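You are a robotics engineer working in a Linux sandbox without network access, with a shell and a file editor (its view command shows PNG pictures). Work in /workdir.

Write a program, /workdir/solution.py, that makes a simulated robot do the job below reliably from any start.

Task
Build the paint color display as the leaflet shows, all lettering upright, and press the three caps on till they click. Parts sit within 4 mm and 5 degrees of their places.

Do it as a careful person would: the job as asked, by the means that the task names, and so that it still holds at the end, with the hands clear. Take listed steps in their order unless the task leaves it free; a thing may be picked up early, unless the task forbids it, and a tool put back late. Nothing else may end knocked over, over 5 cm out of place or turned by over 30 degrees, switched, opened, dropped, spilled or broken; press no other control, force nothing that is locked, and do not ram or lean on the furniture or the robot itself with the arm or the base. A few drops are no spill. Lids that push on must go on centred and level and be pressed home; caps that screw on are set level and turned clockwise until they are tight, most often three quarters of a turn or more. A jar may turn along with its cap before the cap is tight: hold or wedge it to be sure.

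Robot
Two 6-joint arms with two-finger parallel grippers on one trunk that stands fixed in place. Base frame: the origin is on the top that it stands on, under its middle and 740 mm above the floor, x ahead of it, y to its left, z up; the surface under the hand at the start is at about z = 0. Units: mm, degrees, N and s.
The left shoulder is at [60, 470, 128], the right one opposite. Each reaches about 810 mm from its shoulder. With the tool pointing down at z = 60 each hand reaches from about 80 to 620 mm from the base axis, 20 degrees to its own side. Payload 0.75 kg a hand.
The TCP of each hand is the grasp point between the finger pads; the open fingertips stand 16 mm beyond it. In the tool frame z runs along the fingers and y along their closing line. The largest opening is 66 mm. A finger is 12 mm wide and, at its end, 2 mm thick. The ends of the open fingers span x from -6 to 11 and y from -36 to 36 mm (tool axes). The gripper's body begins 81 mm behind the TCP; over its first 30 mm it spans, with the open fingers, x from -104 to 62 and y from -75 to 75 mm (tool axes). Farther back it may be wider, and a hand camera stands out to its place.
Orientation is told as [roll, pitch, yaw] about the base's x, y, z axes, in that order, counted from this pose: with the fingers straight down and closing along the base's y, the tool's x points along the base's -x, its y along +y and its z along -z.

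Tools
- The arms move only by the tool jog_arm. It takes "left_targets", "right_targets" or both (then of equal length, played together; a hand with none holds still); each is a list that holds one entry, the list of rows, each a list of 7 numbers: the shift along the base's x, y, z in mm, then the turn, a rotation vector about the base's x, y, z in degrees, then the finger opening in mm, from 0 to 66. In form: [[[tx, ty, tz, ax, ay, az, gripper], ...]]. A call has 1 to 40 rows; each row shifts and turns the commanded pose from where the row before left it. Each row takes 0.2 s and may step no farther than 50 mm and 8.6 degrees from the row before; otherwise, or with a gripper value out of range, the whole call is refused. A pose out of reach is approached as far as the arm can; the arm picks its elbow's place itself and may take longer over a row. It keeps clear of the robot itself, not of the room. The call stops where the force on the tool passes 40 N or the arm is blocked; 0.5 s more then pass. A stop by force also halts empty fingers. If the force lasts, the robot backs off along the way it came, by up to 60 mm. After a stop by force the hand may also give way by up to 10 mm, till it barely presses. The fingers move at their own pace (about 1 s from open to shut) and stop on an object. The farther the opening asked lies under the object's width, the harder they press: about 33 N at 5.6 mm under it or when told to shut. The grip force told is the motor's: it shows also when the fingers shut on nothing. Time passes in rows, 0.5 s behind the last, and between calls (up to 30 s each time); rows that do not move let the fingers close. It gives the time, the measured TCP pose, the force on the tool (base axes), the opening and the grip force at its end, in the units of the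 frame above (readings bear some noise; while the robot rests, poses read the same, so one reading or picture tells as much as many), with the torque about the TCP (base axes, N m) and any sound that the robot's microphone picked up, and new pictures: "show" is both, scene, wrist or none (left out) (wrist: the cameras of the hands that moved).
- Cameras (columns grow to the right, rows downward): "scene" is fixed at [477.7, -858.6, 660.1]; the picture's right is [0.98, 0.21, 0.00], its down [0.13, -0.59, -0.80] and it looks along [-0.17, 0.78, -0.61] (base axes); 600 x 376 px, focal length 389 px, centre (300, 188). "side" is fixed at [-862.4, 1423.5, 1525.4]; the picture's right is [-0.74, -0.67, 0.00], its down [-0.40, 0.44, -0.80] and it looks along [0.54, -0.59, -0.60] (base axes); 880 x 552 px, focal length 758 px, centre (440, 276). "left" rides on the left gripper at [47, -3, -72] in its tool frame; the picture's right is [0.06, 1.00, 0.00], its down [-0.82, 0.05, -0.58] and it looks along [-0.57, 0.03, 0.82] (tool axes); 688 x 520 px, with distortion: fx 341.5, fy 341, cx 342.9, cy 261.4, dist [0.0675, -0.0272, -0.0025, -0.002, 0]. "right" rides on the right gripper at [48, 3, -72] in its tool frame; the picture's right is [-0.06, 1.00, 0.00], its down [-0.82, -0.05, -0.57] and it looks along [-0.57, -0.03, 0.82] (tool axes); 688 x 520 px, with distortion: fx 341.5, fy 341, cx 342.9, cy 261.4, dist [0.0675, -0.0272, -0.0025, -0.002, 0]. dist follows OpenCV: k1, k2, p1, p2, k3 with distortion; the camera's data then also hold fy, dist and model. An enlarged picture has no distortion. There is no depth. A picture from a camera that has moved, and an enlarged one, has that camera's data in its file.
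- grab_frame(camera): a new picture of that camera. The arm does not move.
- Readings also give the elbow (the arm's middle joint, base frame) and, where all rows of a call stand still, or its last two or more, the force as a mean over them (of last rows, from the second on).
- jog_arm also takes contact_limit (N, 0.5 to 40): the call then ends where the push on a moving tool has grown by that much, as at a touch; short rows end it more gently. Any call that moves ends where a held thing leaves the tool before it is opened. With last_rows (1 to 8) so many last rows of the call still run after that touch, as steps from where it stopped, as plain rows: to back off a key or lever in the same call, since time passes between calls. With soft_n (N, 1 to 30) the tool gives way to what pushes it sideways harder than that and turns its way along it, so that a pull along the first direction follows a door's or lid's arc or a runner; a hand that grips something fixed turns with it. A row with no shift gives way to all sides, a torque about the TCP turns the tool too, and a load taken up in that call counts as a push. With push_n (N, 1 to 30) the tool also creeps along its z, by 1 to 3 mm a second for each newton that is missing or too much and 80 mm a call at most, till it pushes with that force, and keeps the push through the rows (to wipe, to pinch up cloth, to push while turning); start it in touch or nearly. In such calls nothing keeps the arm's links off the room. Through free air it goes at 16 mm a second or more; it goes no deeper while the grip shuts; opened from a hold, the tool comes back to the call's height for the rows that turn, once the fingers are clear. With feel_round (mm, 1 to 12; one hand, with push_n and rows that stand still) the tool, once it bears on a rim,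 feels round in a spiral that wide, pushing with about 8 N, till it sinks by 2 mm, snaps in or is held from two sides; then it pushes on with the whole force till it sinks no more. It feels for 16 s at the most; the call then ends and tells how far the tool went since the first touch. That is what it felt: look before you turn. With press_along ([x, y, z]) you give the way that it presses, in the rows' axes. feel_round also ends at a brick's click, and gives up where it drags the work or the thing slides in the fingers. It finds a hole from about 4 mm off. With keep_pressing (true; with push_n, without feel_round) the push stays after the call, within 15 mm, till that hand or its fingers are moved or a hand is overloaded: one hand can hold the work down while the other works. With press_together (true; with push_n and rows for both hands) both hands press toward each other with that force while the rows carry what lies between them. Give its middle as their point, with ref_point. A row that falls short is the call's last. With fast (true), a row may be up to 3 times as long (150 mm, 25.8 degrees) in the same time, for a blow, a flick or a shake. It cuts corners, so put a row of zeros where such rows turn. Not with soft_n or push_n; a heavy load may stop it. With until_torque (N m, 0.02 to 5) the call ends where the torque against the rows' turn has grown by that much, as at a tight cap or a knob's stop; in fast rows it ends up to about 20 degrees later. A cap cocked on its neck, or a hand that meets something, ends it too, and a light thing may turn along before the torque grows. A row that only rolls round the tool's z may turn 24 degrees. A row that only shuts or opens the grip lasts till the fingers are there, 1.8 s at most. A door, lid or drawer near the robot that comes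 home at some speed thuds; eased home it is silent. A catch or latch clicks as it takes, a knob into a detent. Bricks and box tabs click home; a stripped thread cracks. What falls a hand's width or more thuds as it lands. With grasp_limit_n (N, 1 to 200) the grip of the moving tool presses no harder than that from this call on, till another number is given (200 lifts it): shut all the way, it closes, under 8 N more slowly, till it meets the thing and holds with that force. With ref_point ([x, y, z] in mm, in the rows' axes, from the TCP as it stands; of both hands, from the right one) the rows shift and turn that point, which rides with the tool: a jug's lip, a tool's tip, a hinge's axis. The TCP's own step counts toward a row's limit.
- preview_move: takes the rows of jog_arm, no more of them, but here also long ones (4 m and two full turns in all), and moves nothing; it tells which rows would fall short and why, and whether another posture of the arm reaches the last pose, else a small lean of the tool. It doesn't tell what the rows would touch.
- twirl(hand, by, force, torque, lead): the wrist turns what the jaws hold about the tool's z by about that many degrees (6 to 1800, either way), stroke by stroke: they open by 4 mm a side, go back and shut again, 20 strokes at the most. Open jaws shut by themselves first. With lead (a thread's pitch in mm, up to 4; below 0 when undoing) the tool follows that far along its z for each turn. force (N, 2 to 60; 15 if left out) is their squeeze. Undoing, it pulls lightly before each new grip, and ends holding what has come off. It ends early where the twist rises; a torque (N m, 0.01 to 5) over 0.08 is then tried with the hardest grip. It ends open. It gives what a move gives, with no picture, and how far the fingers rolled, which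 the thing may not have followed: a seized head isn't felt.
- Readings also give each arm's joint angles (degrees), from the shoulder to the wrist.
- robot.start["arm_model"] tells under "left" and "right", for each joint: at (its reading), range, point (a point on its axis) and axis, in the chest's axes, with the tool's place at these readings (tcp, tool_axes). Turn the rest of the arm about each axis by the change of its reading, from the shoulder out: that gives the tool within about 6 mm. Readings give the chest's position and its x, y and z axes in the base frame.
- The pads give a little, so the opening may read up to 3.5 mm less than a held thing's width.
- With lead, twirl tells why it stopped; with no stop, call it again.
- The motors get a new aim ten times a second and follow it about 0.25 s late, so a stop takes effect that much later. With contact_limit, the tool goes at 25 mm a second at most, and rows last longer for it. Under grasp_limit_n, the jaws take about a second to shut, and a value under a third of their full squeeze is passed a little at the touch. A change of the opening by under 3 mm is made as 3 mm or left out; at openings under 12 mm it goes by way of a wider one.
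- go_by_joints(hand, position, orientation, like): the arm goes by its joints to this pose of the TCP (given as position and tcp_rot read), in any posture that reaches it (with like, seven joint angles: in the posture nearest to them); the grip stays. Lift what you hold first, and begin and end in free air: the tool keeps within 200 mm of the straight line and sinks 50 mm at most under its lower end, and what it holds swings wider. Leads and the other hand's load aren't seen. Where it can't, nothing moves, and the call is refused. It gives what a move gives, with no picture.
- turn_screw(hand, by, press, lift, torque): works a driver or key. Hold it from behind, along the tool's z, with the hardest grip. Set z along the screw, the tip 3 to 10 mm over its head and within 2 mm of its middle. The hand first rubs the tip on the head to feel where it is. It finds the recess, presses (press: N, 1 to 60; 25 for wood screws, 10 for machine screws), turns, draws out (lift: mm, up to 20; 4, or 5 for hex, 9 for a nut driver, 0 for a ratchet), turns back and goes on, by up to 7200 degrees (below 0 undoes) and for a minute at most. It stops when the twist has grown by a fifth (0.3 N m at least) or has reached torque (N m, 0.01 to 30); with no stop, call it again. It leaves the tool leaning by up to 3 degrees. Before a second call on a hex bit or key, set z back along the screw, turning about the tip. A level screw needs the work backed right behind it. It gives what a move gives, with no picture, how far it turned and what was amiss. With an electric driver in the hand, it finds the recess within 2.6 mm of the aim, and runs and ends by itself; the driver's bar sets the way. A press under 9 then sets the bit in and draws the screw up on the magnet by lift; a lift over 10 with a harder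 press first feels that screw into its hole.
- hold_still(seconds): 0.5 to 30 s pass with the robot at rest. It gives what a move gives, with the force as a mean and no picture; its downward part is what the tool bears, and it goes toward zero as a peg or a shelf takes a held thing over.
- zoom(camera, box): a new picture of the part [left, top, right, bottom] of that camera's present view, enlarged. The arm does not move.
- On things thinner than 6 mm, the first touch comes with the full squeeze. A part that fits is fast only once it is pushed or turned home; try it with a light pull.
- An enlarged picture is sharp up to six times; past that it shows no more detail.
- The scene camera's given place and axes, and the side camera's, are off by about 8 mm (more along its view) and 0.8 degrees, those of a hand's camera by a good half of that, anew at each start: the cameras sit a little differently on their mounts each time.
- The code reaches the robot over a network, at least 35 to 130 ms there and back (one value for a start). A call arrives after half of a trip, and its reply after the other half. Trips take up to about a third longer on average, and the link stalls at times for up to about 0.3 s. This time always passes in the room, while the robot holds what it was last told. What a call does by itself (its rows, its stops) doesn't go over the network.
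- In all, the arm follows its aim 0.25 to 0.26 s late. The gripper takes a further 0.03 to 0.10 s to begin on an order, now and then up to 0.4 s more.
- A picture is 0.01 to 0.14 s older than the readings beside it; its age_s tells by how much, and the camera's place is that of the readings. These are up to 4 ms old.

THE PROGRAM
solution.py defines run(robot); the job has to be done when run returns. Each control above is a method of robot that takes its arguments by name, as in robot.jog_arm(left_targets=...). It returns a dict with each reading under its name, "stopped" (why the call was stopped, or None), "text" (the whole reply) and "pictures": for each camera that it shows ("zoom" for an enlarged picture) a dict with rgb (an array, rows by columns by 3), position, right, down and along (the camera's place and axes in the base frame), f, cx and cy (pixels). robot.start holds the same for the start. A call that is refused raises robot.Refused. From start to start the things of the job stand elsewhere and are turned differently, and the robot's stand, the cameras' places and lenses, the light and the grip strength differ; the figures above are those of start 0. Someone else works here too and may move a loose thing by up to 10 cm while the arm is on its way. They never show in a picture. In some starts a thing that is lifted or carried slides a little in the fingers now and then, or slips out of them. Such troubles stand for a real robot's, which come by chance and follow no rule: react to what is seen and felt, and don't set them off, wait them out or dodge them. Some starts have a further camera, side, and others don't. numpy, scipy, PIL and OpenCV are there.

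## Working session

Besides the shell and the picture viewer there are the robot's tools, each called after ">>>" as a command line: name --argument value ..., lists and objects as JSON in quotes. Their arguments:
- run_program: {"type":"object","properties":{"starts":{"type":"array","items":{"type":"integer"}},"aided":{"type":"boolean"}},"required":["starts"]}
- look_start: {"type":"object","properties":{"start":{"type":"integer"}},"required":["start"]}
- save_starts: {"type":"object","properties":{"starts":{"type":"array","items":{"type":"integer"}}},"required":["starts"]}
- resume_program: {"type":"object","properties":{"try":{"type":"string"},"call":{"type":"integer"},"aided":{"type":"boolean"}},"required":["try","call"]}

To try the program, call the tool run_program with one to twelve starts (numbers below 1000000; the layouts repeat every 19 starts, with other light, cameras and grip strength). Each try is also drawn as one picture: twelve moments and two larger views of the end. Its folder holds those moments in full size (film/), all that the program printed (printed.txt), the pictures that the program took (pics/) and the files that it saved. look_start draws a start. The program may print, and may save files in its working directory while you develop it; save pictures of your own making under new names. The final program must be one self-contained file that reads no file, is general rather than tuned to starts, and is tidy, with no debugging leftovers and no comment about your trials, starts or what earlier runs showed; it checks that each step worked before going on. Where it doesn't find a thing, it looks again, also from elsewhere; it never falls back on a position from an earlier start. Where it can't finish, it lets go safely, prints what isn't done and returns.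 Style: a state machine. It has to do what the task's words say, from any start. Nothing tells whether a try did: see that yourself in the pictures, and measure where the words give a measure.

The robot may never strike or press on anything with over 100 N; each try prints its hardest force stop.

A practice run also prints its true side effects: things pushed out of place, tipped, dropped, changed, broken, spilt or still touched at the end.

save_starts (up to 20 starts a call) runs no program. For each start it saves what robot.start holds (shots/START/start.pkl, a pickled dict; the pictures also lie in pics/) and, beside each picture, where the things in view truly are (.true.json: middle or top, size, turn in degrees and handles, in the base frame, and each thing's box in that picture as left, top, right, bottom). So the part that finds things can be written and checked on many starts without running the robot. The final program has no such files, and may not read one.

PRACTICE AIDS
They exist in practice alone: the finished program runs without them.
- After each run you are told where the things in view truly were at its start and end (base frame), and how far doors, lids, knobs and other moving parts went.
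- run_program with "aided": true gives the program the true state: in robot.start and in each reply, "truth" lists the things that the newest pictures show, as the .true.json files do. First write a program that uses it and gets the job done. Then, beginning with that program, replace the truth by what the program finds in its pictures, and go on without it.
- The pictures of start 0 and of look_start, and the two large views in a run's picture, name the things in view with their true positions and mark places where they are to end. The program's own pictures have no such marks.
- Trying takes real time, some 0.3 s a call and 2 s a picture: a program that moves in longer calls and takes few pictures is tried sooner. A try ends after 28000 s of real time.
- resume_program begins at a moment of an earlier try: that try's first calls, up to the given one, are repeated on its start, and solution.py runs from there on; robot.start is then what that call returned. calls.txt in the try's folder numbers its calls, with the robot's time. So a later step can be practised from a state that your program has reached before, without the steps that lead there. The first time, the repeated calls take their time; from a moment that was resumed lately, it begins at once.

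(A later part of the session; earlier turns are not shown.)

```bash
cd /workdir; cat src/55_finding.py src/57_eyes.py
```

```text
# ---------------------------------------------------------------------------- finding things by colour

# Log ratios red/green and blue/green and log brightness, against the table's: means, deviations.
COLOURS = {"table": (0.0, 0.0, -0.1, 0.022, 0.025, 0.25), "red": (0.72, 0.06, -0.7, 0.17, 0.05, 0.35),
           "black": (-0.07, 0.16, -1.1, 0.05, 0.08, 0.35), "orange": (0.5, -0.58, -0.45, 0.07, 0.11, 0.35),
           "blue": (-0.43, 0.4, -0.45, 0.12, 0.08, 0.35), "yellow": (0.1, -0.78, -0.3, 0.05, 0.16, 0.35),
           "green": (-0.38, -0.28, -0.5, 0.1, 0.07, 0.35), "white": (-0.07, 0.11, 0.2, 0.025, 0.03, 0.3),
           "pink": (0.28, 0.21, -0.05, 0.06, 0.045, 0.35), "cream": (-0.01, -0.095, 0.05, 0.022, 0.033, 0.33),
           "pale": (0.09, -0.135, -0.05, 0.025, 0.03, 0.27), "dark": (0.19, -0.1, -0.75, 0.08, 0.12, 0.33)}
PAINT = {"leaflet": ["dark"], "tray": ["pale", "cream"], "holder": ["pale", "cream"], "plinth": ["dark"],
         "post": ["dark"], "rail": ["dark"], "sign": ["cream"], "cap": ["white"], "fingers": ["black"]}

# The ways in which each kind can rest on the table, and how closely it then keeps to them.
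FLAT, HALF_TURN = turn(X * 90 * DEG), turn(Z * np.pi)
RESTS = {"leaflet": [shift(Z * PLAN_HEIGHT)], "tray": [shift(Z * 8)], "holder": [shift(Z * HOLDER_TOP)],
         "plinth": [shift(Z * 17)], "rail": [shift(Z * 6)], "cap": [shift(Z * 11.5)],
         "post": [shift(Z * 88), shift(Z * 11) @ FLAT, shift(Z * 12) @ turn(Y * 90 * DEG)],
         "slat": [shift(Z * 18), shift(Z * 5) @ FLAT], "sign": [shift(Z * 20), shift(Z * 5) @ FLAT]}
UPSET = {"cap": [shift(Z * 11.5) @ FLAT, shift(Z * 12) @ turn(X * 158 * DEG)], "rail": [shift(Z * 14) @ FLAT]}
LEVEL, PROPPED = spread([60, 60, 0.3], [0.1, 0.1, 30]), spread([60, 60, 7], [3, 3, 30])
RAISED, TILTED = spread([60, 60, 12], [1, 1, 30]), spread([60, 60, 15], [10, 10, 30])
RESTING = {"slat": PROPPED, "sign": PROPPED, "post": PROPPED, "cap": spread([60, 60, 0.5], 0.1)}
SOLITARY, LETTERED = ("slat", "sign", "cap"), ("slat", "sign")
ZONE = np.array([[-20, -640], [700, 640]])


def paint(thing):
    return PAINT.get(thing.kind, [thing.name])


def in_own_axes(covariance, T):
    """A covariance along the axes that T is given in, turned to T's own axes."""
    A = adjoint(pose(T[:3, :3].T))
    return A @ covariance @ A.T


def rests(thing):
    """The poses to search a thing in, each with how closely it keeps to it."""
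    if not thing.tumbled:
        return [(rest, RESTING.get(thing.kind, LEVEL)) for rest in RESTS[thing.kind]]
    ways = [(0, spread([60, 60, 2], [0.1, 0.1, 30])), (25, RAISED)]
    ways += [(0, TILTED), (30, TILTED)] * (thing.kind != "cap")
    return [(shift(Z * lift) @ rest, leeway)
            for rest in RESTS[thing.kind] + UPSET.get(thing.kind, []) for lift, leeway in ways]


def table_tint(belief, view):
    """The most common tint where a view should show the table; None if it shows too little."""
    grid = np.c_[np.random.default_rng(0).uniform([0, -600], [520, 600], (6000, 2)), np.zeros(6000)]
    points = apply(inv(belief.where(belief.camera[view.camera])), grid)
    pixels = view.pixels(points)
    seen = view.read(view.tints, pixels[(points[:, 2] > 30) & view.read(view.valid, pixels)])
    if len(seen) < 300:
        return None
    seen = seen[seen[:, 2] > np.percentile(seen[:, 2], 75) - 0.4]
    tint = np.median(seen, 0)
    for width in (0.06, 0.04, 0.03):
        near = np.linalg.norm(seen[:, :2] - tint[:2], axis=1) < width
        tint = np.median(seen[near], 0) if near.any() else tint
    return tint


class Scan:
    """A view's pixels, sorted by colour."""

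    def __init__(self, belief, view, table):
        self.belief, self.view = belief, view
        tints = view.tints - table.astype(np.float32)
        costs = [((tints - model[:3]) / model[3:]) ** 2 @ np.ones(3, np.float32) + 2 * np.log(model[3:]).sum()
                 for model in np.array(list(COLOURS.values()), np.float32)]
        self.labels = np.argmin(costs, 0)
        self.blind = self._mask(["black"]) | ~view.valid

    @property
    def eye(self):
        return self.belief.where(self.belief.camera[self.view.camera])

    def _mask(self, colours):
        return np.isin(list(COLOURS), colours)[self.labels] & self.view.valid

    def mask(self, thing):
        return self._mask(paint(thing))

    def _cover(self, shape, poses, votes):
        """For each pose, the votes of the pixels that the shape covers, and their number."""
        points, normals = shape.skin
        poses = inv(self.eye) @ poses
        R = poses[:, :3, :3].transpose(0, 2, 1)
        points = points @ R + poses[:, None, :3, 3]
        depth = np.maximum(points[..., 2], 30)
        area = np.maximum(-((normals @ R) * points).sum(2), 0) * self.view.f ** 2 / depth ** 3
        return (area * self.view.read(votes, self.view.pixels(points))).sum(1), area.sum(1)

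    def _taken(self, thing, pixels):
        """Which pixels show other known things of the colour of a tumbled part that has no lettering."""
        if thing.kind in LETTERED or not thing.tumbled:
            return np.zeros(len(pixels), bool)
        unlike = [other for other in self.belief.things if other is thing or paint(other) != paint(thing)]
        ends = apply(self.eye, self.view.rays(pixels) * 1500)
        return self.belief.thing_boxes(unlike).grown(3).hide(self.eye[:3, 3], ends)

    def fill(self, thing, T):
        """The share of a thing's visible surface that has its colour, and the visible share."""
        points, normals = thing.shape.skin
        points = apply(T, points)
        area = np.maximum((unit(self.eye[:3, 3] - points) * (normals @ T[:3, :3].T)).sum(1), 0)
        pixels = self.view.pixels(apply(inv(self.eye), points))
        coloured = self.view.read(self.mask(thing), pixels)
        shown = (coloured | ~self.view.read(self.blind, pixels)) & ~self.belief.screens(
            self.view.camera, thing).hide(self.eye[:3, 3], points, 3.0)
        own = (coloured & shown) * (1 - 0.35 * self._taken(thing, pixels))
        return area @ own / (area @ shown + 1e-9), area @ shown / (area.sum() + 1e-9)

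    def lettering(self, thing, T):
        """1 if a part at T shows its lettering upright, -1 if upside down, 0 if blank; None if not to be told.

        The lettering is a band of fine contrast that lies toward the upper edge of either face.
        """
        view, eye = self.view, apply(inv(T), self.eye[:3, 3])
        x, z = np.meshgrid(np.arange(-32, 32, 0.4), [-6, -5, -4, -3, 3, 4, 5, 6])
        points = apply(T, np.c_[x.ravel(), np.full(x.size, np.sign(eye[1]) * thing.shape.size[1] / 2), z.ravel()])
        pixels = view.pixels(apply(inv(self.eye), points))
        hidden = self.belief.screens(view.camera, thing).grown(3).hide(self.eye[:3, 3], points, 5.0)
        usable = (view.read(view.valid, pixels) & ~hidden).reshape(x.shape).all(0)
        usable = usable[1:] & usable[:-1]
        if abs(unit(eye)[1]) < 0.25 or usable.mean() < 0.3 or view.f / np.linalg.norm(eye) < 2:
            return None
        tones = cv2.remap(view.tones, pixels.reshape(*x.shape, 2).astype(np.float32), None, cv2.INTER_LINEAR)
        lower, upper = (np.diff(tones.mean(2))[:, usable] ** 2).reshape(2, -1).mean(1) + 0.012
        return 1 if upper > 5 * lower else -1 if lower > 5 * upper else 0 if lower + upper < 0.04 else None

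    def candidates(self, thing):
        """Where the thing would match a patch of its colour: overlap, pose as seen and as at rest."""
        rng, eye, found = np.random.default_rng(0), self.eye[:3, 3], []
        screens = self.belief.screens(self.view.camera, thing).grown(3)
        mask = cv2.morphologyEx(self.mask(thing).astype(np.uint8), cv2.MORPH_OPEN, np.ones((2, 2)))
        grid = np.mgrid[:self.view.size[1]:4, :self.view.size[0]:4][::-1]
        taken = self._taken(thing, grid.reshape(2, -1).T).reshape(grid[0].shape).astype(np.uint8)
        taken = cv2.resize(taken, mask.shape[::-1], interpolation=cv2.INTER_NEAREST)
        votes, mask = np.where(mask, 1.0 - 0.65 * taken, 0.85 * self.blind - 1.0), mask * (1 - taken)
        _, patches, stats, _ = cv2.connectedComponentsWithStats(mask)
        for patch in np.flatnonzero(stats[:, 4] > 25)[1:]:
            rays = self.view.rays(rng.choice(np.argwhere(patches == patch), 60)[:, ::-1]) @ self.eye[:3, :3].T
            for rest, leeway in rests(thing):
                depth = (rest[2, 3] - eye[2]) / np.minimum(rays[:, 2], -0.05)
                places = eye + rays * depth[:, None]
                places = places[((places[:, :2] > ZONE[0]) & (places[:, :2] < ZONE[1])).all(1)]
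                extent = np.sort(thing.shape.size) * self.view.f / np.median(depth)
                if len(places) and stats[patch, 4] > 0.25 * extent[0] * extent[2]:
                    places = places[~screens.hide(eye, places, 8.0)]
                    if len(places) >= 6:
                        total, area, *poses = self._climb(thing, rest, leeway is TILTED, places, votes, rng)
                        if total > 0.45 * max(area, stats[patch, 4] * (thing.kind in SOLITARY)):
                            found.append((total / max(area, stats[patch, 4]), *poses, leeway))
        return sorted(found, key=lambda entry: -entry[0])[:12 if thing.tumbled else 5]

    def _climb(self, thing, rest, tilted, places, votes, rng):
        """Searches place, range, heading and any tilt for the most votes; gives votes, area and poses."""
        trials = np.array([(x, y, 0, yaw, 0, 0) for x, y, _ in places[:25]
                           for yaw in (np.arange(12) + rng.uniform()) * 30 * DEG])
        scales = [*[thing.shape.size.max()] * 2, 6.0, 2.0, *[2.0 * tilted] * 2]
        for width in np.geomspace(0.12, 0.01, 14 if tilted else 7):
            poses = np.tile(np.eye(4), (len(trials), 1, 1))
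            poses[:, :3, :3] = Rotation.from_euler("ZYX", trials[:, 3:]).as_matrix() @ rest[:3, :3]
            poses[:, :2, 3], poses[:, 2, 3] = trials[:, :2], rest[2, 3]
            poses[:, :3, 3] += unit(self.eye[:3, 3] - poses[:, :3, 3]) * 25 * np.tanh(trials[:, 2:3])
            total, area = self._cover(thing.shape, poses, votes)
            best = np.argsort(-total * (1 - 0.1 * (trials[:, 4:] ** 2).sum(1)))[:6]
            steps = rng.normal(0, width, (120, 6)) * scales * rng.integers(0, 2, (120, 6))
            trials = np.vstack([trials[best], trials[best].repeat(20, 0) + steps])
        T, heading = poses[best[0]], trials[0, 3]
        sight = T[:3, 3] - self.eye[:3, 3]
        rested = pose(rot(Z * heading) @ rest[:3, :3], T[:3, 3] + sight * (rest[2, 3] - T[2, 3]) / sight[2])
        return total[best[0]], area[best[0]], T, rested
# ---------------------------------------------------------------------------- keeping track of the things

class Eyes:
    """Takes pictures and feeds what they show to the belief."""

    def __init__(self, robot, belief):
        self.robot, self.belief = robot, belief
        self.frames = {camera: View(camera, robot.start["pictures"][camera]) for camera in belief.camera}
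        self.tables = {camera: [] for camera in belief.camera}
        self.fronts = {thing: 0.0 for thing in belief.things if thing.kind in ("plinth", "holder")}
        self.unread = set()    # parts whose lettering has not been made out yet
        self.trust = collections.defaultdict(float)    # a thing's best fit, less its later absences
        for view in self.frames.values():
            self._note_table(view)

    def _note_table(self, view):
        tint = table_tint(self.belief, view)
        if tint is not None:
            self.tables[view.camera].append(tint)

    def _scan(self, view):
        tints = self.tables[view.camera] or sum(self.tables.values(), [])
        return Scan(self.belief, view, np.median(tints, 0))

    def wide(self, camera, calibrating=False):
        view = View(camera, self.robot.grab_frame(camera=camera)["pictures"][camera])
        if calibrating:
            self._note_table(view)
        scan = self._scan(view)
        if camera in HANDS and self.belief.opening[camera] > OPEN - 0.5:
            self.track(scan, self.belief.fingers[camera])
        return scan

    def close(self, camera, points, margin):
        """An enlarged view of some points with `margin` mm round them; None if they are out of view."""
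        frame = self.frames[camera]
        points = apply(inv(self.belief.where(self.belief.camera[camera])), points)
        pixels = frame.pixels(points)
        if points[:, 2].min() < 30 or not frame.read(frame.valid, pixels).any():
            return None
        pixels = np.clip(pixels, 0, frame.size)
        extent = np.ptp(pixels, axis=0) + 2 * margin * frame.f / points[:, 2].min()
        size = frame.size * np.clip((extent / frame.size).max(), 1 / 6, 1)
        corner = np.clip((pixels.min(0) + pixels.max(0) - size) / 2, 0, frame.size - size)
        box = [int(value) for value in (*corner, *(corner + size))]
        return self._scan(View(camera, self.robot.zoom(camera=camera, box=box)["pictures"]["zoom"]))

    @staticmethod
    def _started(scan, thing, seen, slack=0.0):
        """A fit that starts from a pose which the colours suggest, and has to agree with them."""
        fit = Fit(scan, thing, slack)
        fit.run(inv(scan.eye) @ seen)
        fit.filled, fit.shown = scan.fill(thing, scan.eye @ fit.pose)
        barred = Boxes.join([ARM_FEET.grown(30 * Z), MAST, *[TABLE] * scan.belief.surveyed])
        sunk = thing.kind in SOLITARY and thing.shape.boxes.at(scan.eye @ fit.pose).gap(barred) < -6
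        if fit.filled < 0.72 or fit.shown < 0.5 or fit.surprise > 5 or sunk:
            fit.support = 0.0
        return fit

    def _from_colours(self, scan, thing, slack=0.0):
        return [self._started(scan, thing, self._nearest_twin(thing, seen), slack)
                for _, seen, _, _ in scan.candidates(thing)]

    def _nearest_twin(self, thing, T):
        """Of the poses in which a thing looks as in T, the one nearest to its believed pose."""
        believed = self.belief.where(thing)
        if thing.kind == "cap":
            return pose(believed[:3, :3], T[:3, 3])
        return min((T @ turn(axis * np.pi) for axis in (0 * X, X, Y, Z)), key=lambda twin: apart(twin, believed)[1])

    def track(self, scan, thing, slack=None):
        """Refines the pose of a known thing; says whether it was seen, or None if out of sight.

        With slack, a poor fit gives way to a clearly better one that far off.
        """
        fit = Fit(scan, thing)
        vagueness = fit.vagueness()
        if vagueness is None:
            return None
        fit.run()
        if vagueness > 8 and thing.kind != "fingers" and thing.parent is None and not (
                fit.support > 0.75 and scan.fill(thing, scan.eye @ fit.pose)[0] > 0.2):
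            fit = max(self._from_colours(scan, thing) + [self._started(scan, thing, scan.eye @ fit.pose)],
                      key=lambda fit: fit.merit)
        if fit.surprise > 5:
            fit.support = 0.0
        if slack is not None and fit.support < 0.75:
            loose = Fit(scan, thing, slack)
            loose.run()
            rivals = [self._started(scan, thing, scan.eye @ loose.pose, slack)]
            rivals += self._from_colours(scan, thing, slack) if thing.parent is None else []
            rival = max(rivals, key=lambda fit: fit.merit)
            if rival.support > max(fit.support + 0.13, 0.58) and (
                    rival.filled > scan.fill(thing, scan.eye @ fit.pose)[0] - 0.02):
                fit = rival
        if fit.support < (0.72 if thing.kind == "fingers" else 0.48):
            return False
        fit.accept()
        self.trust[thing] = max(self.trust[thing], fit.support)
        return True

    def review(self, scan, thing):
        """Tracks a thing that may have been shoved on the table or have slid in the fingers."""
        if thing.parent in HANDS:
            return self.track(scan, thing, in_own_axes(spread([6, 0.3, 6], [0.5, 10, 0.5]), thing.local))
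        if thing.parent is None:
            leeway = TILTED if thing.tumbled else RESTING.get(thing.kind, LEVEL)
            shoved = spread([45, 45, 0.3], [0.1, 0.1, 25]) + leeway * np.diag([0, 0, 1, 1, 1, 0])
            return self.track(scan, thing, in_own_axes(shoved, thing.local))
        return self.track(scan, thing)

    def find_among(self, scan, thing, places):
        """Finds a part near one of some poses in its parent's frame; the first is the likeliest."""
        belief, best = self.belief, (0.45, None, thing.local)
        for place in places:
            filled, shown = scan.fill(thing, belief.where(thing.parent) @ place)
            if filled > 0.7 and shown > 0.3:
                thing.local = place
                fit = Fit(scan, thing, spread([0.3, 0.3, 2.0], [0.5, 1.5, 0.5]))
                worth = fit.run() + (-0.05 if place is not places[0] else 0.14 if filled > 0.85 else 0.06)
                say('among', round(place[2, 3] - places[0][2, 3]), np.round([filled, shown, fit.support], 2))
                if worth > best[0] and fit.surprise < 5 and fit.posterior[2, 2] < 0.8:
                    best = (worth, fit, place)
        _, fit, thing.local = best
        if fit:
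            fit.accept()
        return bool(fit)

    def settle(self, thing):
        """Takes in that a small part with nothing else under it rests flat on the table."""
        T = thing.local
        axis = abs(T[2, :3]).argmax()
        rested = pose(rot(np.cross(T[:3, axis] * np.sign(T[2, axis]), Z)) @ T[:3, :3],
                      [*T[:2, 3], thing.shape.size[axis] / 2])
        far, turned = apart(T, rested)
        if far < 15 and turned < 9 * DEG and thing.shape.boxes.at(rested).gap(self.belief.thing_boxes([thing])) > 1:
            self.belief.constrain(thing, None, rested, in_own_axes(LEVEL, rested))

    def _slot(self, thing):
        """Takes in that a slat which stands in the tray stands in one of its slots."""
        tray = next(other for other in self.belief.things if other.kind == "tray")
        T = inv(tray.local) @ thing.local
        slots = [shift([x, y, TRAY_FLOOR + 8]) @ turn(axis * np.pi) for x, y in TRAY_SLOTS for axis in (0 * X, X, Y, Z)]
        slot = min(slots, key=lambda slot: np.dot(apart(slot, T), [1, 100]))
        far, turned = apart(slot, T)
        if tray.known and 2.5 < far < 30 and turned < 10 * DEG:
            self.belief.loosen(thing, spread(30, 10))
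            self.belief.constrain(thing, tray, slot, spread([1.2, 0.7, 0.5], [1.0, 0.3, 0.6]))

    def _shaken(self, scan, fit):
        """The best of some more fits that start round a given one."""
        for jolt in np.random.default_rng(0).multivariate_normal(np.zeros(6), spread(3, 8), 6):
            fit = max(fit, self._started(scan, fit.thing, scan.eye @ fit.pose @ twist(jolt)), key=lambda fit: fit.merit)
        return fit

    def _oddness(self, thing, T):
        """How unlikely it is that a tumbled part lies so: askew, in the air, or sunk into table or plinth."""
        boxes, parts = thing.shape.boxes.at(T), [other for other in self.belief.things if other.kind != "plinth"]
        to_firm, to_any = (boxes.gap(Boxes.join([TABLE, self.belief.thing_boxes(without)]))
                           for without in (parts, [thing]))
        return 0.1 * (max(to_any, -to_firm) / 8) ** 2 + 0.5 * (1 - abs(thing.local[2, :3] @ T[2, :3]))

    def _best_find(self, scan, thing, near=None):
        """The best fit of a thing anywhere in a view or near a point, and its pose at rest with its doubt."""
        belief, best, small = self.belief, (0.0, None, None), thing.kind in SOLITARY
        leaflet = belief.thing_boxes([other for other in belief.things if other.kind != "leaflet"])
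        for overlap, seen, rested, leeway in scan.candidates(thing):
            if near is not None and np.linalg.norm(rested[:2, 3] - near[0]) > near[1]:
                continue
            headings = 2 if thing.kind in ("plinth", "holder", "post") else 1
            for angle in np.arange(0, 360, 30 if thing.kind == "cap" and rested[2, 2] < 0.5 else 360 / headings) * DEG:
                rest = veered(rested, angle), in_own_axes(leeway, veered(rested, angle))
                belief.put(thing, None, *rest)
                fit = self._started(scan, thing, veered(seen, angle))
                if thing.tumbled and thing.kind != "cap":
                    fit = self._shaken(scan, fit)
                T = scan.eye @ fit.pose
                if small and thing.shape.boxes.at(T).gap(leaflet) < -8 * thing.tumbled:
                    continue
                if fit.support > (0.42 if small else 0.6) and fit.shown > (0.75 if small else 0.6):
                    worth = fit.support + overlap - (self._oddness(thing, T) if thing.tumbled else 0)
                    best = max(best, (worth, fit, rest), key=lambda entry: entry[0])
        thing.known = False
        return best[1:]

    def discover(self, scan, thing):
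        """Searches a wide view for a thing that is unknown or in doubt.

        A small one has to stand an enlarged look as well, and lettering outweighs any fit without.
        """
        belief, lettering = self.belief, None
        before = thing.local, thing.known, belief.P.copy()
        fit, rest = self._best_find(scan, thing)
        if fit and thing.kind in SOLITARY:
            scan = self.close(scan.view.camera, apply(scan.eye @ fit.pose, thing.shape.skin[0]), 25)
            fit, rest = self._best_find(scan, thing, (rest[0][:2, 3], 40)) if scan else (None, None)
        if fit and thing.kind in LETTERED:
            lettering = scan.lettering(thing, scan.eye @ fit.pose)
        if not fit or lettering == 0 or before[1] and not lettering and fit.support < self.trust[thing] + 0.08:
            thing.local, thing.known, belief.P = before
            return False
        belief.put(thing, None, *rest)
        fit.accept()
        self.trust[thing] = fit.support
        if thing.kind in LETTERED:
            self.unread.add(thing)
            self.read_upright(scan, thing)
        for content in belief.things:
            content.known |= content.parent is thing
        return True

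    def missing(self):
        """The things that are unknown, or have tumbled and are not made sure of yet."""
        return [thing for thing in self.belief.things if not thing.known or thing.tumbled and thing in self.unread]

    def _check_front(self, scan, fixture):
        """Turns a fixture round if its slots and contents fit better that way, over all views."""
        parts, hits = [thing for thing in self.belief.things if fixture in (thing, thing.parent)], []
        for _ in range(2):
            fits = [Fit(scan, part) for part in parts]
            hits.append(sum((fit.run() - 0.35) * fit.count for fit in fits))
            self.belief.turn_round(fixture, HALF_TURN)
        self.fronts[fixture] += hits[0] - hits[1]
        if self.fronts[fixture] < 0:
            self.fronts[fixture] *= -1
            self.belief.turn_round(fixture, HALF_TURN)

    def read_upright(self, scan, thing):
        """Puts right which edge of a lettered part is the upper one, if the lettering shows."""
        verdict = scan.lettering(thing, self.belief.where(thing))
        if verdict:
            self.unread.discard(thing)
        if verdict == -1:
            self.belief.turn_round(thing, turn(Y * np.pi))

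    def study(self, camera, calibrating=False):
        """Tracks the known things in a wide view and searches it for the others.

        Gives the scan and the things that should have shown in it but did not.
        """
        scan, things = self.wide(camera, calibrating), self.belief.things
        for fixture, evidence in self.fronts.items():
            if fixture.known and evidence < 150:
                self._check_front(scan, fixture)
        waiting = [thing for thing in things if thing.known and thing.parent not in HANDS]
        waiting = [thing for thing in waiting if thing.kind == "rail" or self.track(scan, thing) is False]
        unseen = [thing for thing in waiting if self.review(scan, thing) is False]
        for thing in unseen:
            self.trust[thing] -= 0.05
        for thing in things:
            doubted = thing in unseen and (thing.tumbled or thing.kind in SOLITARY and self.trust[thing] < 0.55)
            wanted = doubted or not thing.known or thing in self.unread
            if thing.parent is None and wanted and self.discover(scan, thing) and thing in unseen:
                unseen.remove(thing)
            if thing.kind == "slat" and thing.known and thing.parent is None and not thing.tumbled:
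                self._slot(thing)
        return scan, unseen
```

```bash
cd /workdir; cat src/75_planning.py src/70_space.py
```

```text
# ---------------------------------------------------------------------------- grips, seats and plans

PAD, FINGERTIP = shift([2.5, 0, 8]), shift([2.5, 0, 16])
SPARE, BACK = 14.0, 70.0    # the opening beyond a part's width, and the length of the approach

Grip = collections.namedtuple("Grip", "tool width cost")    # the tool's pose in the part's frame
Hold = collections.namedtuple("Hold", "cost hand grip skew spare", defaults=[np.eye(4), SPARE])
Plan = collections.namedtuple("Plan", "cost thing first way place second")

# Where room is short, the hand comes askew, off centre or less wide open; the grip puts that right.
SQUEEZES = ([(PAD @ turn(axis * angle * DEG) @ inv(PAD), SPARE) for axis in (X, Z) for angle in (-12, 12)]
            + [(shift(Y * 4), SPARE), (shift(Y * -4), SPARE), (np.eye(4), 7.0)])


@functools.lru_cache(None)
def grips(kind):
    """The ways to hold a kind of part."""
    def family(faces, width, lengthwise, heights, pitches, cost=0.0):
        return [Grip(face @ flip @ shift([x, 0, z]) @ turn(Y * pitch * DEG) @ pose(DOWN) @ inv(PAD), width,
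                     cost + (pitch / 60) ** 2 + 0.5 * (x / 40) ** 2 + 0.1 * k)
                for face in faces for flip in (np.eye(4), HALF_TURN) for x in lengthwise
                for k, z in enumerate(heights) for pitch in pitches]

    upright, flat, upturned = [np.eye(4)], [FLAT, inv(FLAT)], [turn(Y * np.pi)]
    all_round = [turn(Z * yaw * DEG) for yaw in range(0, 180, 20)]
    families = {
        "post": lambda: (family(upright, 22, [0], [POST_TOP - 18, POST_TOP - 45], range(-90, 91, 15))
                         + family([turn(Z * 90 * DEG)], 24, [0], [POST_TOP - 18, POST_TOP - 45],
                                  range(-90, 91, 15), 0.3)),
        "slat": lambda: (family(upright, 10, [-30, -20, -10, 0, 10, 20, 30], [3, 7], range(-60, 61, 12))
                         + family(flat, 32, [-30, -15, 0, 15, 30], [5, 7], range(-30, 31, 15), 1.0)
                         + family(upturned, 10, [-25, 0, 25], [6], (-30, 0, 30), 2.0)),
        "sign": lambda: (family(upright, 8, [-40, -20, 0, 20, 40], [6], range(-45, 46, 15))
                         + family(upright, 8, [50, 55], [7, 10], range(55, 76, 5), -1.0)
                         + family(upright, 8, [-50, -55], [7, 10], range(-75, -54, 5), -1.0)
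                         + family(flat, 32, [-40, -20, 0, 20, 40], [5.5, 7], range(-30, 31, 15), 1.0)
                         + family(upturned, 8, [-35, 0, 35], [6], (-30, 0, 30), 2.0)),
        "rail": lambda: (family(upright, 28, [-60, -40, -20, 0, 20, 40, 60], [4, 6.5], range(-45, 46, 15))
                         + family(flat, 12, [-50, 0, 50], [4], (-30, 0, 30), 2.0)),
        "cap": lambda: (family(all_round, 23, [0], [0, 2], range(-45, 46, 15))
                        + family(all_round, 23, [0], [0], (-158, -90, 90, 158)))}
    return [grip for grip in families[kind]() if PALM.at(grip.tool).gap(SHAPES[kind].boxes) > 5]


class Seat:
    """A part's place in the plinth's frame.

    `entry` is the height above it at which the part meets its guides, `fence` how much higher
    than that other things stand close by, and `tips` are its points that have to go in.
    """

    def __init__(self, name, kind, place, entry, tips, posts=(), fence=0.0):
        self.name, self.kind, self.place, self.entry, self.posts = name, kind, shift(place), entry, posts
        self.tips, self.fence = np.array(tips, float), fence
        self.play = 4.0 if kind == "sign" else 8.0    # how far the fingers have to open to let go
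        self.aside = -12.0 if kind == "sign" else 0.0    # how far off the row the part is measured
        self.thing = None

    def turns(self):
        return [turn(Z * yaw * DEG) for yaw in range(0, 360, 30 if self.kind == "cap" else 180)]

    def pose(self, belief, plinth):
        """The place on the table, shifted and turned to suit the tops of the posts that guide it."""
        T = self.place
        if self.posts:
            tops = np.array([apply(belief.relative(seat.thing, plinth)[0], Z * POST_TOP) for seat in self.posts])
            span = tops[-1] - tops[0]
            T = pose(rot(Z * np.arctan2(span[1], span[0])), [*tops.mean(0)[:2], T[2, 3]])
        return belief.where(plinth) @ T


def leaflet_steps():
    """The seats in the leaflet's order.  Seen from the sign's side, the left bay is at -x."""
    top = PLINTH_TOP + POST_BODY
    posts = [Seat("post", "post", (k * POST_PITCH, POST_ROW, PLINTH_TOP - POST_FOOT), TENON,
                  [(-9, 0, -88), (9, 0, -88)]) for k in (-1, 0, 1)]
    rows = (("red", "black"), ("orange", "blue"), ("yellow", "green"), ("white", "pink"))
    slats = [Seat(colour, "slat", ((bay - 0.5) * POST_PITCH, POST_ROW, PLINTH_TOP + 16 + 32 * row),
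                  POST_BODY - 32 * row, [(-44, 0, -16), (44, 0, -16)], posts[bay:bay + 2], PIN)
             for row, colours in enumerate(rows) for bay, colour in enumerate(colours)]
    rail = Seat("rail", "rail", (0, POST_ROW, top + 6), PIN, [(-100, 0, -6), (100, 0, -6)], posts)
    caps = [Seat("cap", "cap", (post.place[0, 3], POST_ROW, top + 23.5), PIN - 12, [(0, 0, -11.5)], [post])
            for post in posts]
    sign = Seat("sign", "sign", (0, SLOT_ROW, PLINTH_TOP - SLOT_DEPTH + 16), SLOT_DEPTH, [(-60, 0, -16), (60, 0, -16)])
    return posts + slats + [rail] + caps + [sign]


class Planner:
    """Chooses hand and grip for a part, and a way from hand to hand where one grip will not do."""

    def __init__(self, belief, plinth, thing, more=(), without=(), failed=()):
        self.belief, self.plinth, self.thing, self.failed = belief, plinth, thing, failed
        self.spaces = {hand: Space(belief, hand, [thing, *without], other_arm=False, more=more) for hand in HANDS}

    @staticmethod
    def _alike(hold, other):
        far, turned = apart(hold.grip.tool, other.grip.tool)
        return hold.hand == other.hand and far < 15 and turned < 20 * DEG

    def _sorted(self, holds):
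        """The possible holds, best first; those like one that has failed count as worse."""
        holds = [hold._replace(cost=hold.cost + sum(self._alike(hold, other) for other in self.failed))
                 for hold in holds if hold.cost < np.inf]
        return sorted(holds, key=lambda hold: hold.cost)

    def _standing(self, hold, T):
        """The cost of picking up or setting down the part at the pose T."""
        space, tool, opening = self.spaces[hold.hand], T @ hold.grip.tool @ hold.skew, hold.grip.width + hold.spare
        cost = space.cost(tool, opening) if tool[2, 2] < 0.1 else np.inf
        for other in (tool @ shift(Z * -BACK / 2), tool @ shift(Z * -BACK), shift(Z * 40) @ tool):
            cost = cost if cost == np.inf else max(cost, space.cost(other, opening))
        return 0.6 * cost

    def picks(self):
        """The holds with which the part can be taken, best first; its present one if it is held."""
        thing = self.thing
        if thing.parent in HANDS:
            return [Hold(0.0, thing.parent, Grip(inv(thing.local), self.belief.opening[thing.parent] + 1.5, 0.0))]
        T = self.belief.where(thing)

        def rated(holds):
            return self._sorted(hold._replace(cost=hold.cost + self._standing(hold, T)) for hold in holds)

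        plain = [Hold(0.3 * grip.cost, hand, grip) for hand in HANDS for grip in grips(thing.kind)]
        holds = rated(plain)
        if (not holds or holds[0].cost > 1.8) and thing.parent is None:
            holds += rated(Hold(hold.cost + 1.0, hold.hand, hold.grip, *squeeze)
                           for hold in plain for squeeze in SQUEEZES)
        return sorted(holds, key=lambda hold: hold.cost)

    def placing(self, seat, hand, grip):
        """The cost of seating the part with a hold, its best turn there, and the height to let go at."""
        best, space, T = (np.inf, None, None), self.spaces[hand], seat.pose(self.belief, self.plinth)
        for spin in seat.turns():
            tool = T @ spin @ grip.tool
            cost = max(strain(inverse(hand, shift(Z * height) @ tool))
                       for height in (seat.entry, seat.entry + seat.fence + 15))
            heights = np.linspace(seat.entry - 20, 0, int(seat.entry // 8)) if seat.kind == "slat" else [0.0]
            for height in heights if cost < best[0] else []:
                here = space.cost(shift(Z * height) @ tool, grip.width + seat.play - 2)
                if here == np.inf:
                    break
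                total = cost + 0.5 * here + height / 50 + 0.7 * grip.cost
                best = min(best, (total, spin, height), key=lambda entry: entry[0])
        return best

    def _placings(self, seat):
        return self._sorted(Hold(self.placing(seat, hand, grip)[0], hand, grip)
                            for hand in HANDS for grip in grips(seat.kind))

    def touching(self, spot, steps):
        """The best hand and pose for the shut fingertips to touch a spot from above and go on by some steps."""
        best = (np.inf, None, None)
        for hand, yaw, pitch in itertools.product(HANDS, range(0, 360, 15), (0, 15, 30, 45)):
            tool = pose(rot(Z * yaw * DEG) @ rot(Y * pitch * DEG) @ DOWN, spot) @ inv(FINGERTIP)
            cost = max(self.spaces[hand].cost(shift(step) @ tool, 0.0) for step in (25 * Z, 0 * Z, *steps))
            best = min(best, (cost + pitch / 40, hand, tool), key=lambda entry: entry[0])
        if best[0] == np.inf:
            raise Setback(f"no way to touch the {self.thing.name}")
        return best[1:]

    def way_clear(self):
        """The level shift that takes the part out to where there is most room round it."""
        boxes, solids = self.thing.shape.boxes.at(self.belief.where(self.thing)), self._obstacles()
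        if boxes.gap(solids) < -7:
            raise Setback(f"no way to move the {self.thing.name}")

        def worth(step):
            gaps = np.array([boxes.at(shift(step * share)).gap(solids, 45) for share in np.linspace(0, 1, 9)])
            return gaps[-1] + 10 * min(gaps.min() - min(gaps[0], 0), 0) - 0.08 * np.linalg.norm(step)

        steps = [rot(Z * angle * DEG) @ X * far for angle in range(0, 360, 15) for far in (30, 50, 75, 110, 150)]
        return max((step for step in steps if (abs(boxes.centre[0] + step - [300, 0, 0]) < [240, 520, 200]).all()),
                   key=worth, default=unit(-boxes.centre[0] * [1, 1, 0]) * 80)

    def _obstacles(self):
        """All that stands on the table."""
        solids = self.spaces["left"].solids
        return Boxes(*(field[solids.centre[:, 2] > 0] for field in (solids.centre, solids.axes, solids.half)))

    def _rest(self, grip):
        """The way in which the part comes to rest when it is put down with a grip."""
        size = self.thing.shape.size
        return (shift(Z * size[2] / 2) if abs(grip.tool[2, 1]) < 0.7 else
                shift(Z * size[1] / 2) @ (FLAT if grip.tool[1, 2] < 0 else inv(FLAT)))

    def _spots(self, rest):
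        """Poses at which the part could rest on the table with room round it."""
        rng, solids, shape, spots = np.random.default_rng(0), self._obstacles(), self.thing.shape, []
        for x, y, yaw in rng.uniform([70, -380, 0], [540, 380, 2 * np.pi], (900, 3)):
            T = pose(rot(Z * yaw), [x, y, 0]) @ rest
            if shape.boxes.at(T).gap(solids) > 22:
                spots.append(T)
        return spots

    @staticmethod
    def _airy_places():
        rng = np.random.default_rng(0)
        return [pose(rot(Z * rng.uniform(0, 2 * np.pi)) @ rot(rng.normal(0, [0.7, 0.5, 0])),
                     rng.uniform([150, -130, 150], [450, 130, 330])) for _ in range(500)]

    def _ranked(self, firsts, seconds, places, suits):
        """Pairs of holds with a place, in the order of their costs as far as the postures tell them."""
        tables = [np.array([[hold.cost + 0.6 * strain(inverse(hold.hand, T @ hold.grip.tool)) for T in places]
                            for hold in holds]).reshape(len(holds), len(places)) for holds in (firsts, seconds)]
        barred = np.array([[0 if suits(a, b) else np.inf for b in seconds] for a in firsts])
        costs = tables[0][:, None] + tables[1][None] + barred.reshape(len(firsts), len(seconds), 1)
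        for index in np.argsort(costs, None)[:20000]:
            i, j, k = np.unravel_index(index, costs.shape)
            if costs[i, j, k] < np.inf:
                yield costs[i, j, k], i, j, k

    def _best(self, way, firsts, seconds, places, suits, cost_of):
        best, looked = Plan(np.inf, self.thing, None, way, None, None), 0
        for bound, i, j, k in self._ranked(firsts, seconds, places, suits):
            looked += best.cost < np.inf
            if bound > best.cost or looked > 300:
                break
            cost = firsts[i].cost + seconds[j].cost + cost_of(i, j, k)
            if cost < best.cost:
                best = Plan(cost, self.thing, firsts[i], way, places[k], seconds[j])
        return best

    def by_table(self, firsts, seconds):
        """The best way to set the part down so that it can be taken with one of the second holds."""
        rest = self._rest(firsts[0].grip)
        spots = self._spots(rest)
        seconds = self._varied([hold for hold in seconds if PALM.at(rest @ hold.grip.tool).gap(TABLE) > 5], 12)
        down = functools.lru_cache(None)(lambda i, k: self._standing(Hold(*firsts[i][:3]), spots[k]))
        up = functools.lru_cache(None)(lambda j, k: self._standing(seconds[j], spots[k]))
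        return self._best("table", firsts, seconds, spots, lambda a, b: True, lambda i, j, k: down(i, k) + up(j, k))

    @staticmethod
    def _share(first, second):
        """Whether two hands can hold a part at once."""
        return first.hand != second.hand and all(
            gripper_boxes(first.grip.width + SPARE).at(first.grip.tool @ shift(Z * -a)).gap(
                gripper_boxes(second.grip.width + SPARE).at(second.grip.tool @ shift(Z * -b))) > 7
            for a, b in ((0, 0), (0, 30), (30, 0)))

    def by_air(self, firsts, seconds):
        """The best way to pass the part from hand to hand."""
        places, seconds = self._airy_places(), self._varied(seconds, 12)

        @functools.lru_cache(None)
        def held(second, index, k):
            hand, grip = (seconds if second else firsts)[index][1:3]
            tool = places[k] @ grip.tool
            costs = [self.spaces[hand].cost(tool @ shift(Z * -back), OPEN) for back in (0, BACK)]
            return 0.6 * max(costs), self.belief.joints_for(hand, tool)

        def cost_of(i, j, k):
            (first, qa), (second, qb) = held(False, i, k), held(True, j, k)
            if first + second == np.inf:
                return np.inf
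            arms = [self.belief.arm_boxes(hold.hand, q, hold.grip.width)
                    for hold, q in ((firsts[i], qa), (seconds[j], qb))]
            return first + second if arms[0].gap(arms[1]) > 7 else np.inf

        return self._best("air", firsts, seconds, places, self._share, cost_of)

    def _varied(self, holds, count):
        """The best holds of each hand; near twins only as far as there are too few others."""
        chosen = []
        for twins, hold in itertools.product((False, True), holds):
            same = [other for other in chosen if other.hand == hold.hand]
            if len(same) < count and not any(hold is other if twins else self._alike(hold, other) for other in same):
                chosen.append(hold)
        return chosen

    def aside(self, picks):
        """The best plan that puts the part down where it is in nobody's way."""
        if not picks:
            return Plan(np.inf, self.thing, None, "table", None, None)
        return self.by_table(self._varied(picks, 12), [Hold(0.0, hand, grip) for hand in HANDS
                                                       for grip in grips(self.thing.kind) if grip.cost in (0.0, 1.0)])

    def plan(self, seat):
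        """The best plan that brings the part to its seat."""
        picks = self.picks()
        best = Plan(np.inf, self.thing, None, "seat", None, None)
        for hold in picks:
            if hold.cost < best.cost:
                cost = hold.cost + self.placing(seat, hold.hand, hold.grip)[0]
                best = min(best, best._replace(cost=cost, first=hold), key=lambda plan: plan.cost)
        if best.cost > 3.0 and picks:
            firsts, seconds = self._varied(picks, 24), self._placings(seat)
            detours = [(self.by_air, 2.5)] + ([] if seat.kind == "post" else [(self.by_table, 1.5)])
            for search, extra in detours:
                plan = search(firsts, seconds)
                best = min(best, plan._replace(cost=plan.cost + extra), key=lambda plan: plan.cost)
        return best
# ---------------------------------------------------------------------------- free space

HAZE = Boxes.of((0, 720, -640, 640, 0, 185), (560, 720, -640, 640, 0, 280))


def wall(belief):
    """The wall stands right behind the leaflet."""
    leaflet = next(thing for thing in belief.things if thing.kind == "leaflet")
    x = apply(leaflet.local, [(-336, 174, 0), (84, 174, 0)])[:, 0].max() if leaflet.known else 635.0
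    return Boxes.of((x, 1000, -1200, 1200, 0, 900))


class Space:
    """What one arm must keep clear of, with the thing that it holds.

    Until the table has been surveyed, the gripper stays above all that may stand on it.
    """

    def __init__(self, belief, hand, without=(), other_arm=True, more=()):
        self.belief, self.hand = belief, hand
        held = [thing for thing in belief.things if thing.parent == hand]
        self.load = Boxes.join(thing.shape.boxes.at(thing.local) for thing in held if thing not in without)
        self.solids = Boxes.join([belief.thing_boxes([*held, *without]), MAST, ARM_FEET, TABLE, wall(belief), *more]
                                 + ([belief.arm_boxes(OTHER[hand]).grown(4)] if other_arm else []))
        self.haze = Boxes.of() if belief.surveyed else HAZE

    def clearance(self, q, opening, finger_bonus=0.0):
        upper, fore, tool = self.belief.true_links(self.hand, q)[:3]
        upper, palm = UPPER_BOX.at(upper), Boxes.join([PALM, self.load]).at(tool)
        fingers = finger_boxes(opening).at(tool)
        return min(Boxes.join([upper, FORE_BOX.at(fore), palm]).gap(self.solids), foot_room(self.hand, tool),
                   fingers.gap(self.solids) + finger_bonus,
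                   Boxes.join([palm, fingers]).gap(Boxes.join([upper, self.haze])))

    def cost(self, T, opening):
        """How awkward a pose of the tool is to work in; infinite if it is barred."""
        q = self.belief.joints_for(self.hand, T)
        if strain(q) == np.inf:
            return np.inf
        clearance = self.clearance(q, opening, finger_bonus=5.0)
        return np.inf if clearance < 4.5 else strain(q) + 1.5 * (max(13 - clearance, 0) / 8) ** 2

    def _free(self, a, b, opening, margins, grace):
        """Whether the straight way in the joints is clear; the margin grows away from its ends."""
        length = abs(b - a) @ [550, 550, 450, 220, 250, 120] + 1e-6
        way = 0.0
        while way < length:
            margin = min(margins[0], margins[1] + 0.1 * max(way - grace, 0),
                         margins[2] + 0.1 * max(length - way - grace, 0))
            spare = self.clearance(a + (b - a) * way / length, opening) - margin
            if spare < 0:
                return False
            way += max(spare + 0.7 * margin, 6.0)
        return True

    def _way_out(self, q, opening):
        """Joint readings that lead up and out of a tight place, found by small random steps."""
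        belief, rng, trail, room = self.belief, np.random.default_rng(0), [], self.clearance(q, opening)
        while room < 25 and len(trail) < 30:
            T, best = belief.tool(self.hand, q), (-np.inf, q, room)
            for step, spin in zip(rng.normal([0, 0, 3], 5, (30, 3)), rng.normal(0, 2 * DEG, (30, 3))):
                there = belief.joints_for(self.hand, shift(step) @ T @ turn(spin))
                if joint_room(there) > min(joint_room(q), 0):
                    gained = self.clearance(there, opening)
                    if gained > min(room - 0.3, 12):
                        best = max(best, (gained + 0.25 * step[2], there, gained), key=lambda entry: entry[0])
            _, q, room = best
            trail.append(q)
        return trail

    def route(self, goal, opening, thorough=True):
        """Corners of a clear way to the goal's joint readings: A* over ever more sampled poses."""
        belief, hand, rng = self.belief, self.hand, np.random.default_rng(0)
        start = belief.joints[hand]
        nodes = [start, goal]
        for q, back, up in itertools.product((start, goal), (0, 35, 70), (0, 30, 70, 150)):
            nodes.append(belief.joints_for(hand, shift(Z * up) @ belief.tool(hand, q) @ shift(Z * -back)))
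        nodes += [q - np.eye(6)[1] * lift * DEG for q in (start, goal) for lift in (8, 20)]
        stages = ((12, 16, 25, 1.5), (60, 15, 90, 1.5), (80, 12, 90, 2.5), (160, 9, 200, 4.0))
        for extra, widest, grace, leeway in stages[:4 if thorough else 2]:
            for share in rng.uniform(-0.1, 1.1, extra):
                nodes.append(start + share * (goal - start) + rng.normal([0, -20, 0, 0, 0, 0], 22) * DEG)
            for q in (start, goal) * (extra // 6):
                nodes.append(belief.joints_for(hand, shift(rng.normal([0, 0, 25], 35)) @ belief.tool(hand, q)))
            nodes = nodes[:2] + [q for q in nodes[2:] if joint_room(q) > 0 and self.clearance(q, opening) > 10]
            if leeway > 2:
                nodes += self._way_out(start, opening) + self._way_out(goal, opening)
            margins = [self.clearance(q, opening) - leeway for q in nodes]
            queue, closed = [(0.0, 0.0, [0])], set()
            while queue:
                _, cost, path = heapq.heappop(queue)
                last = path[-1]
                if last in closed or last and not self._free(nodes[path[-2]], nodes[last], opening,
                                                             (widest, margins[path[-2]], margins[last]), grace):
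                    continue
                if last == 1:
                    return [nodes[k] for k in path[1:]]
                closed.add(last)
                for k in set(range(len(nodes))) - closed:
                    way = cost + 0.15 + np.linalg.norm(nodes[k] - nodes[last])
                    heapq.heappush(queue, (way + np.linalg.norm(nodes[k] - goal), way, path + [k]))
        raise Setback(f"no clear way for the {hand} arm")
```

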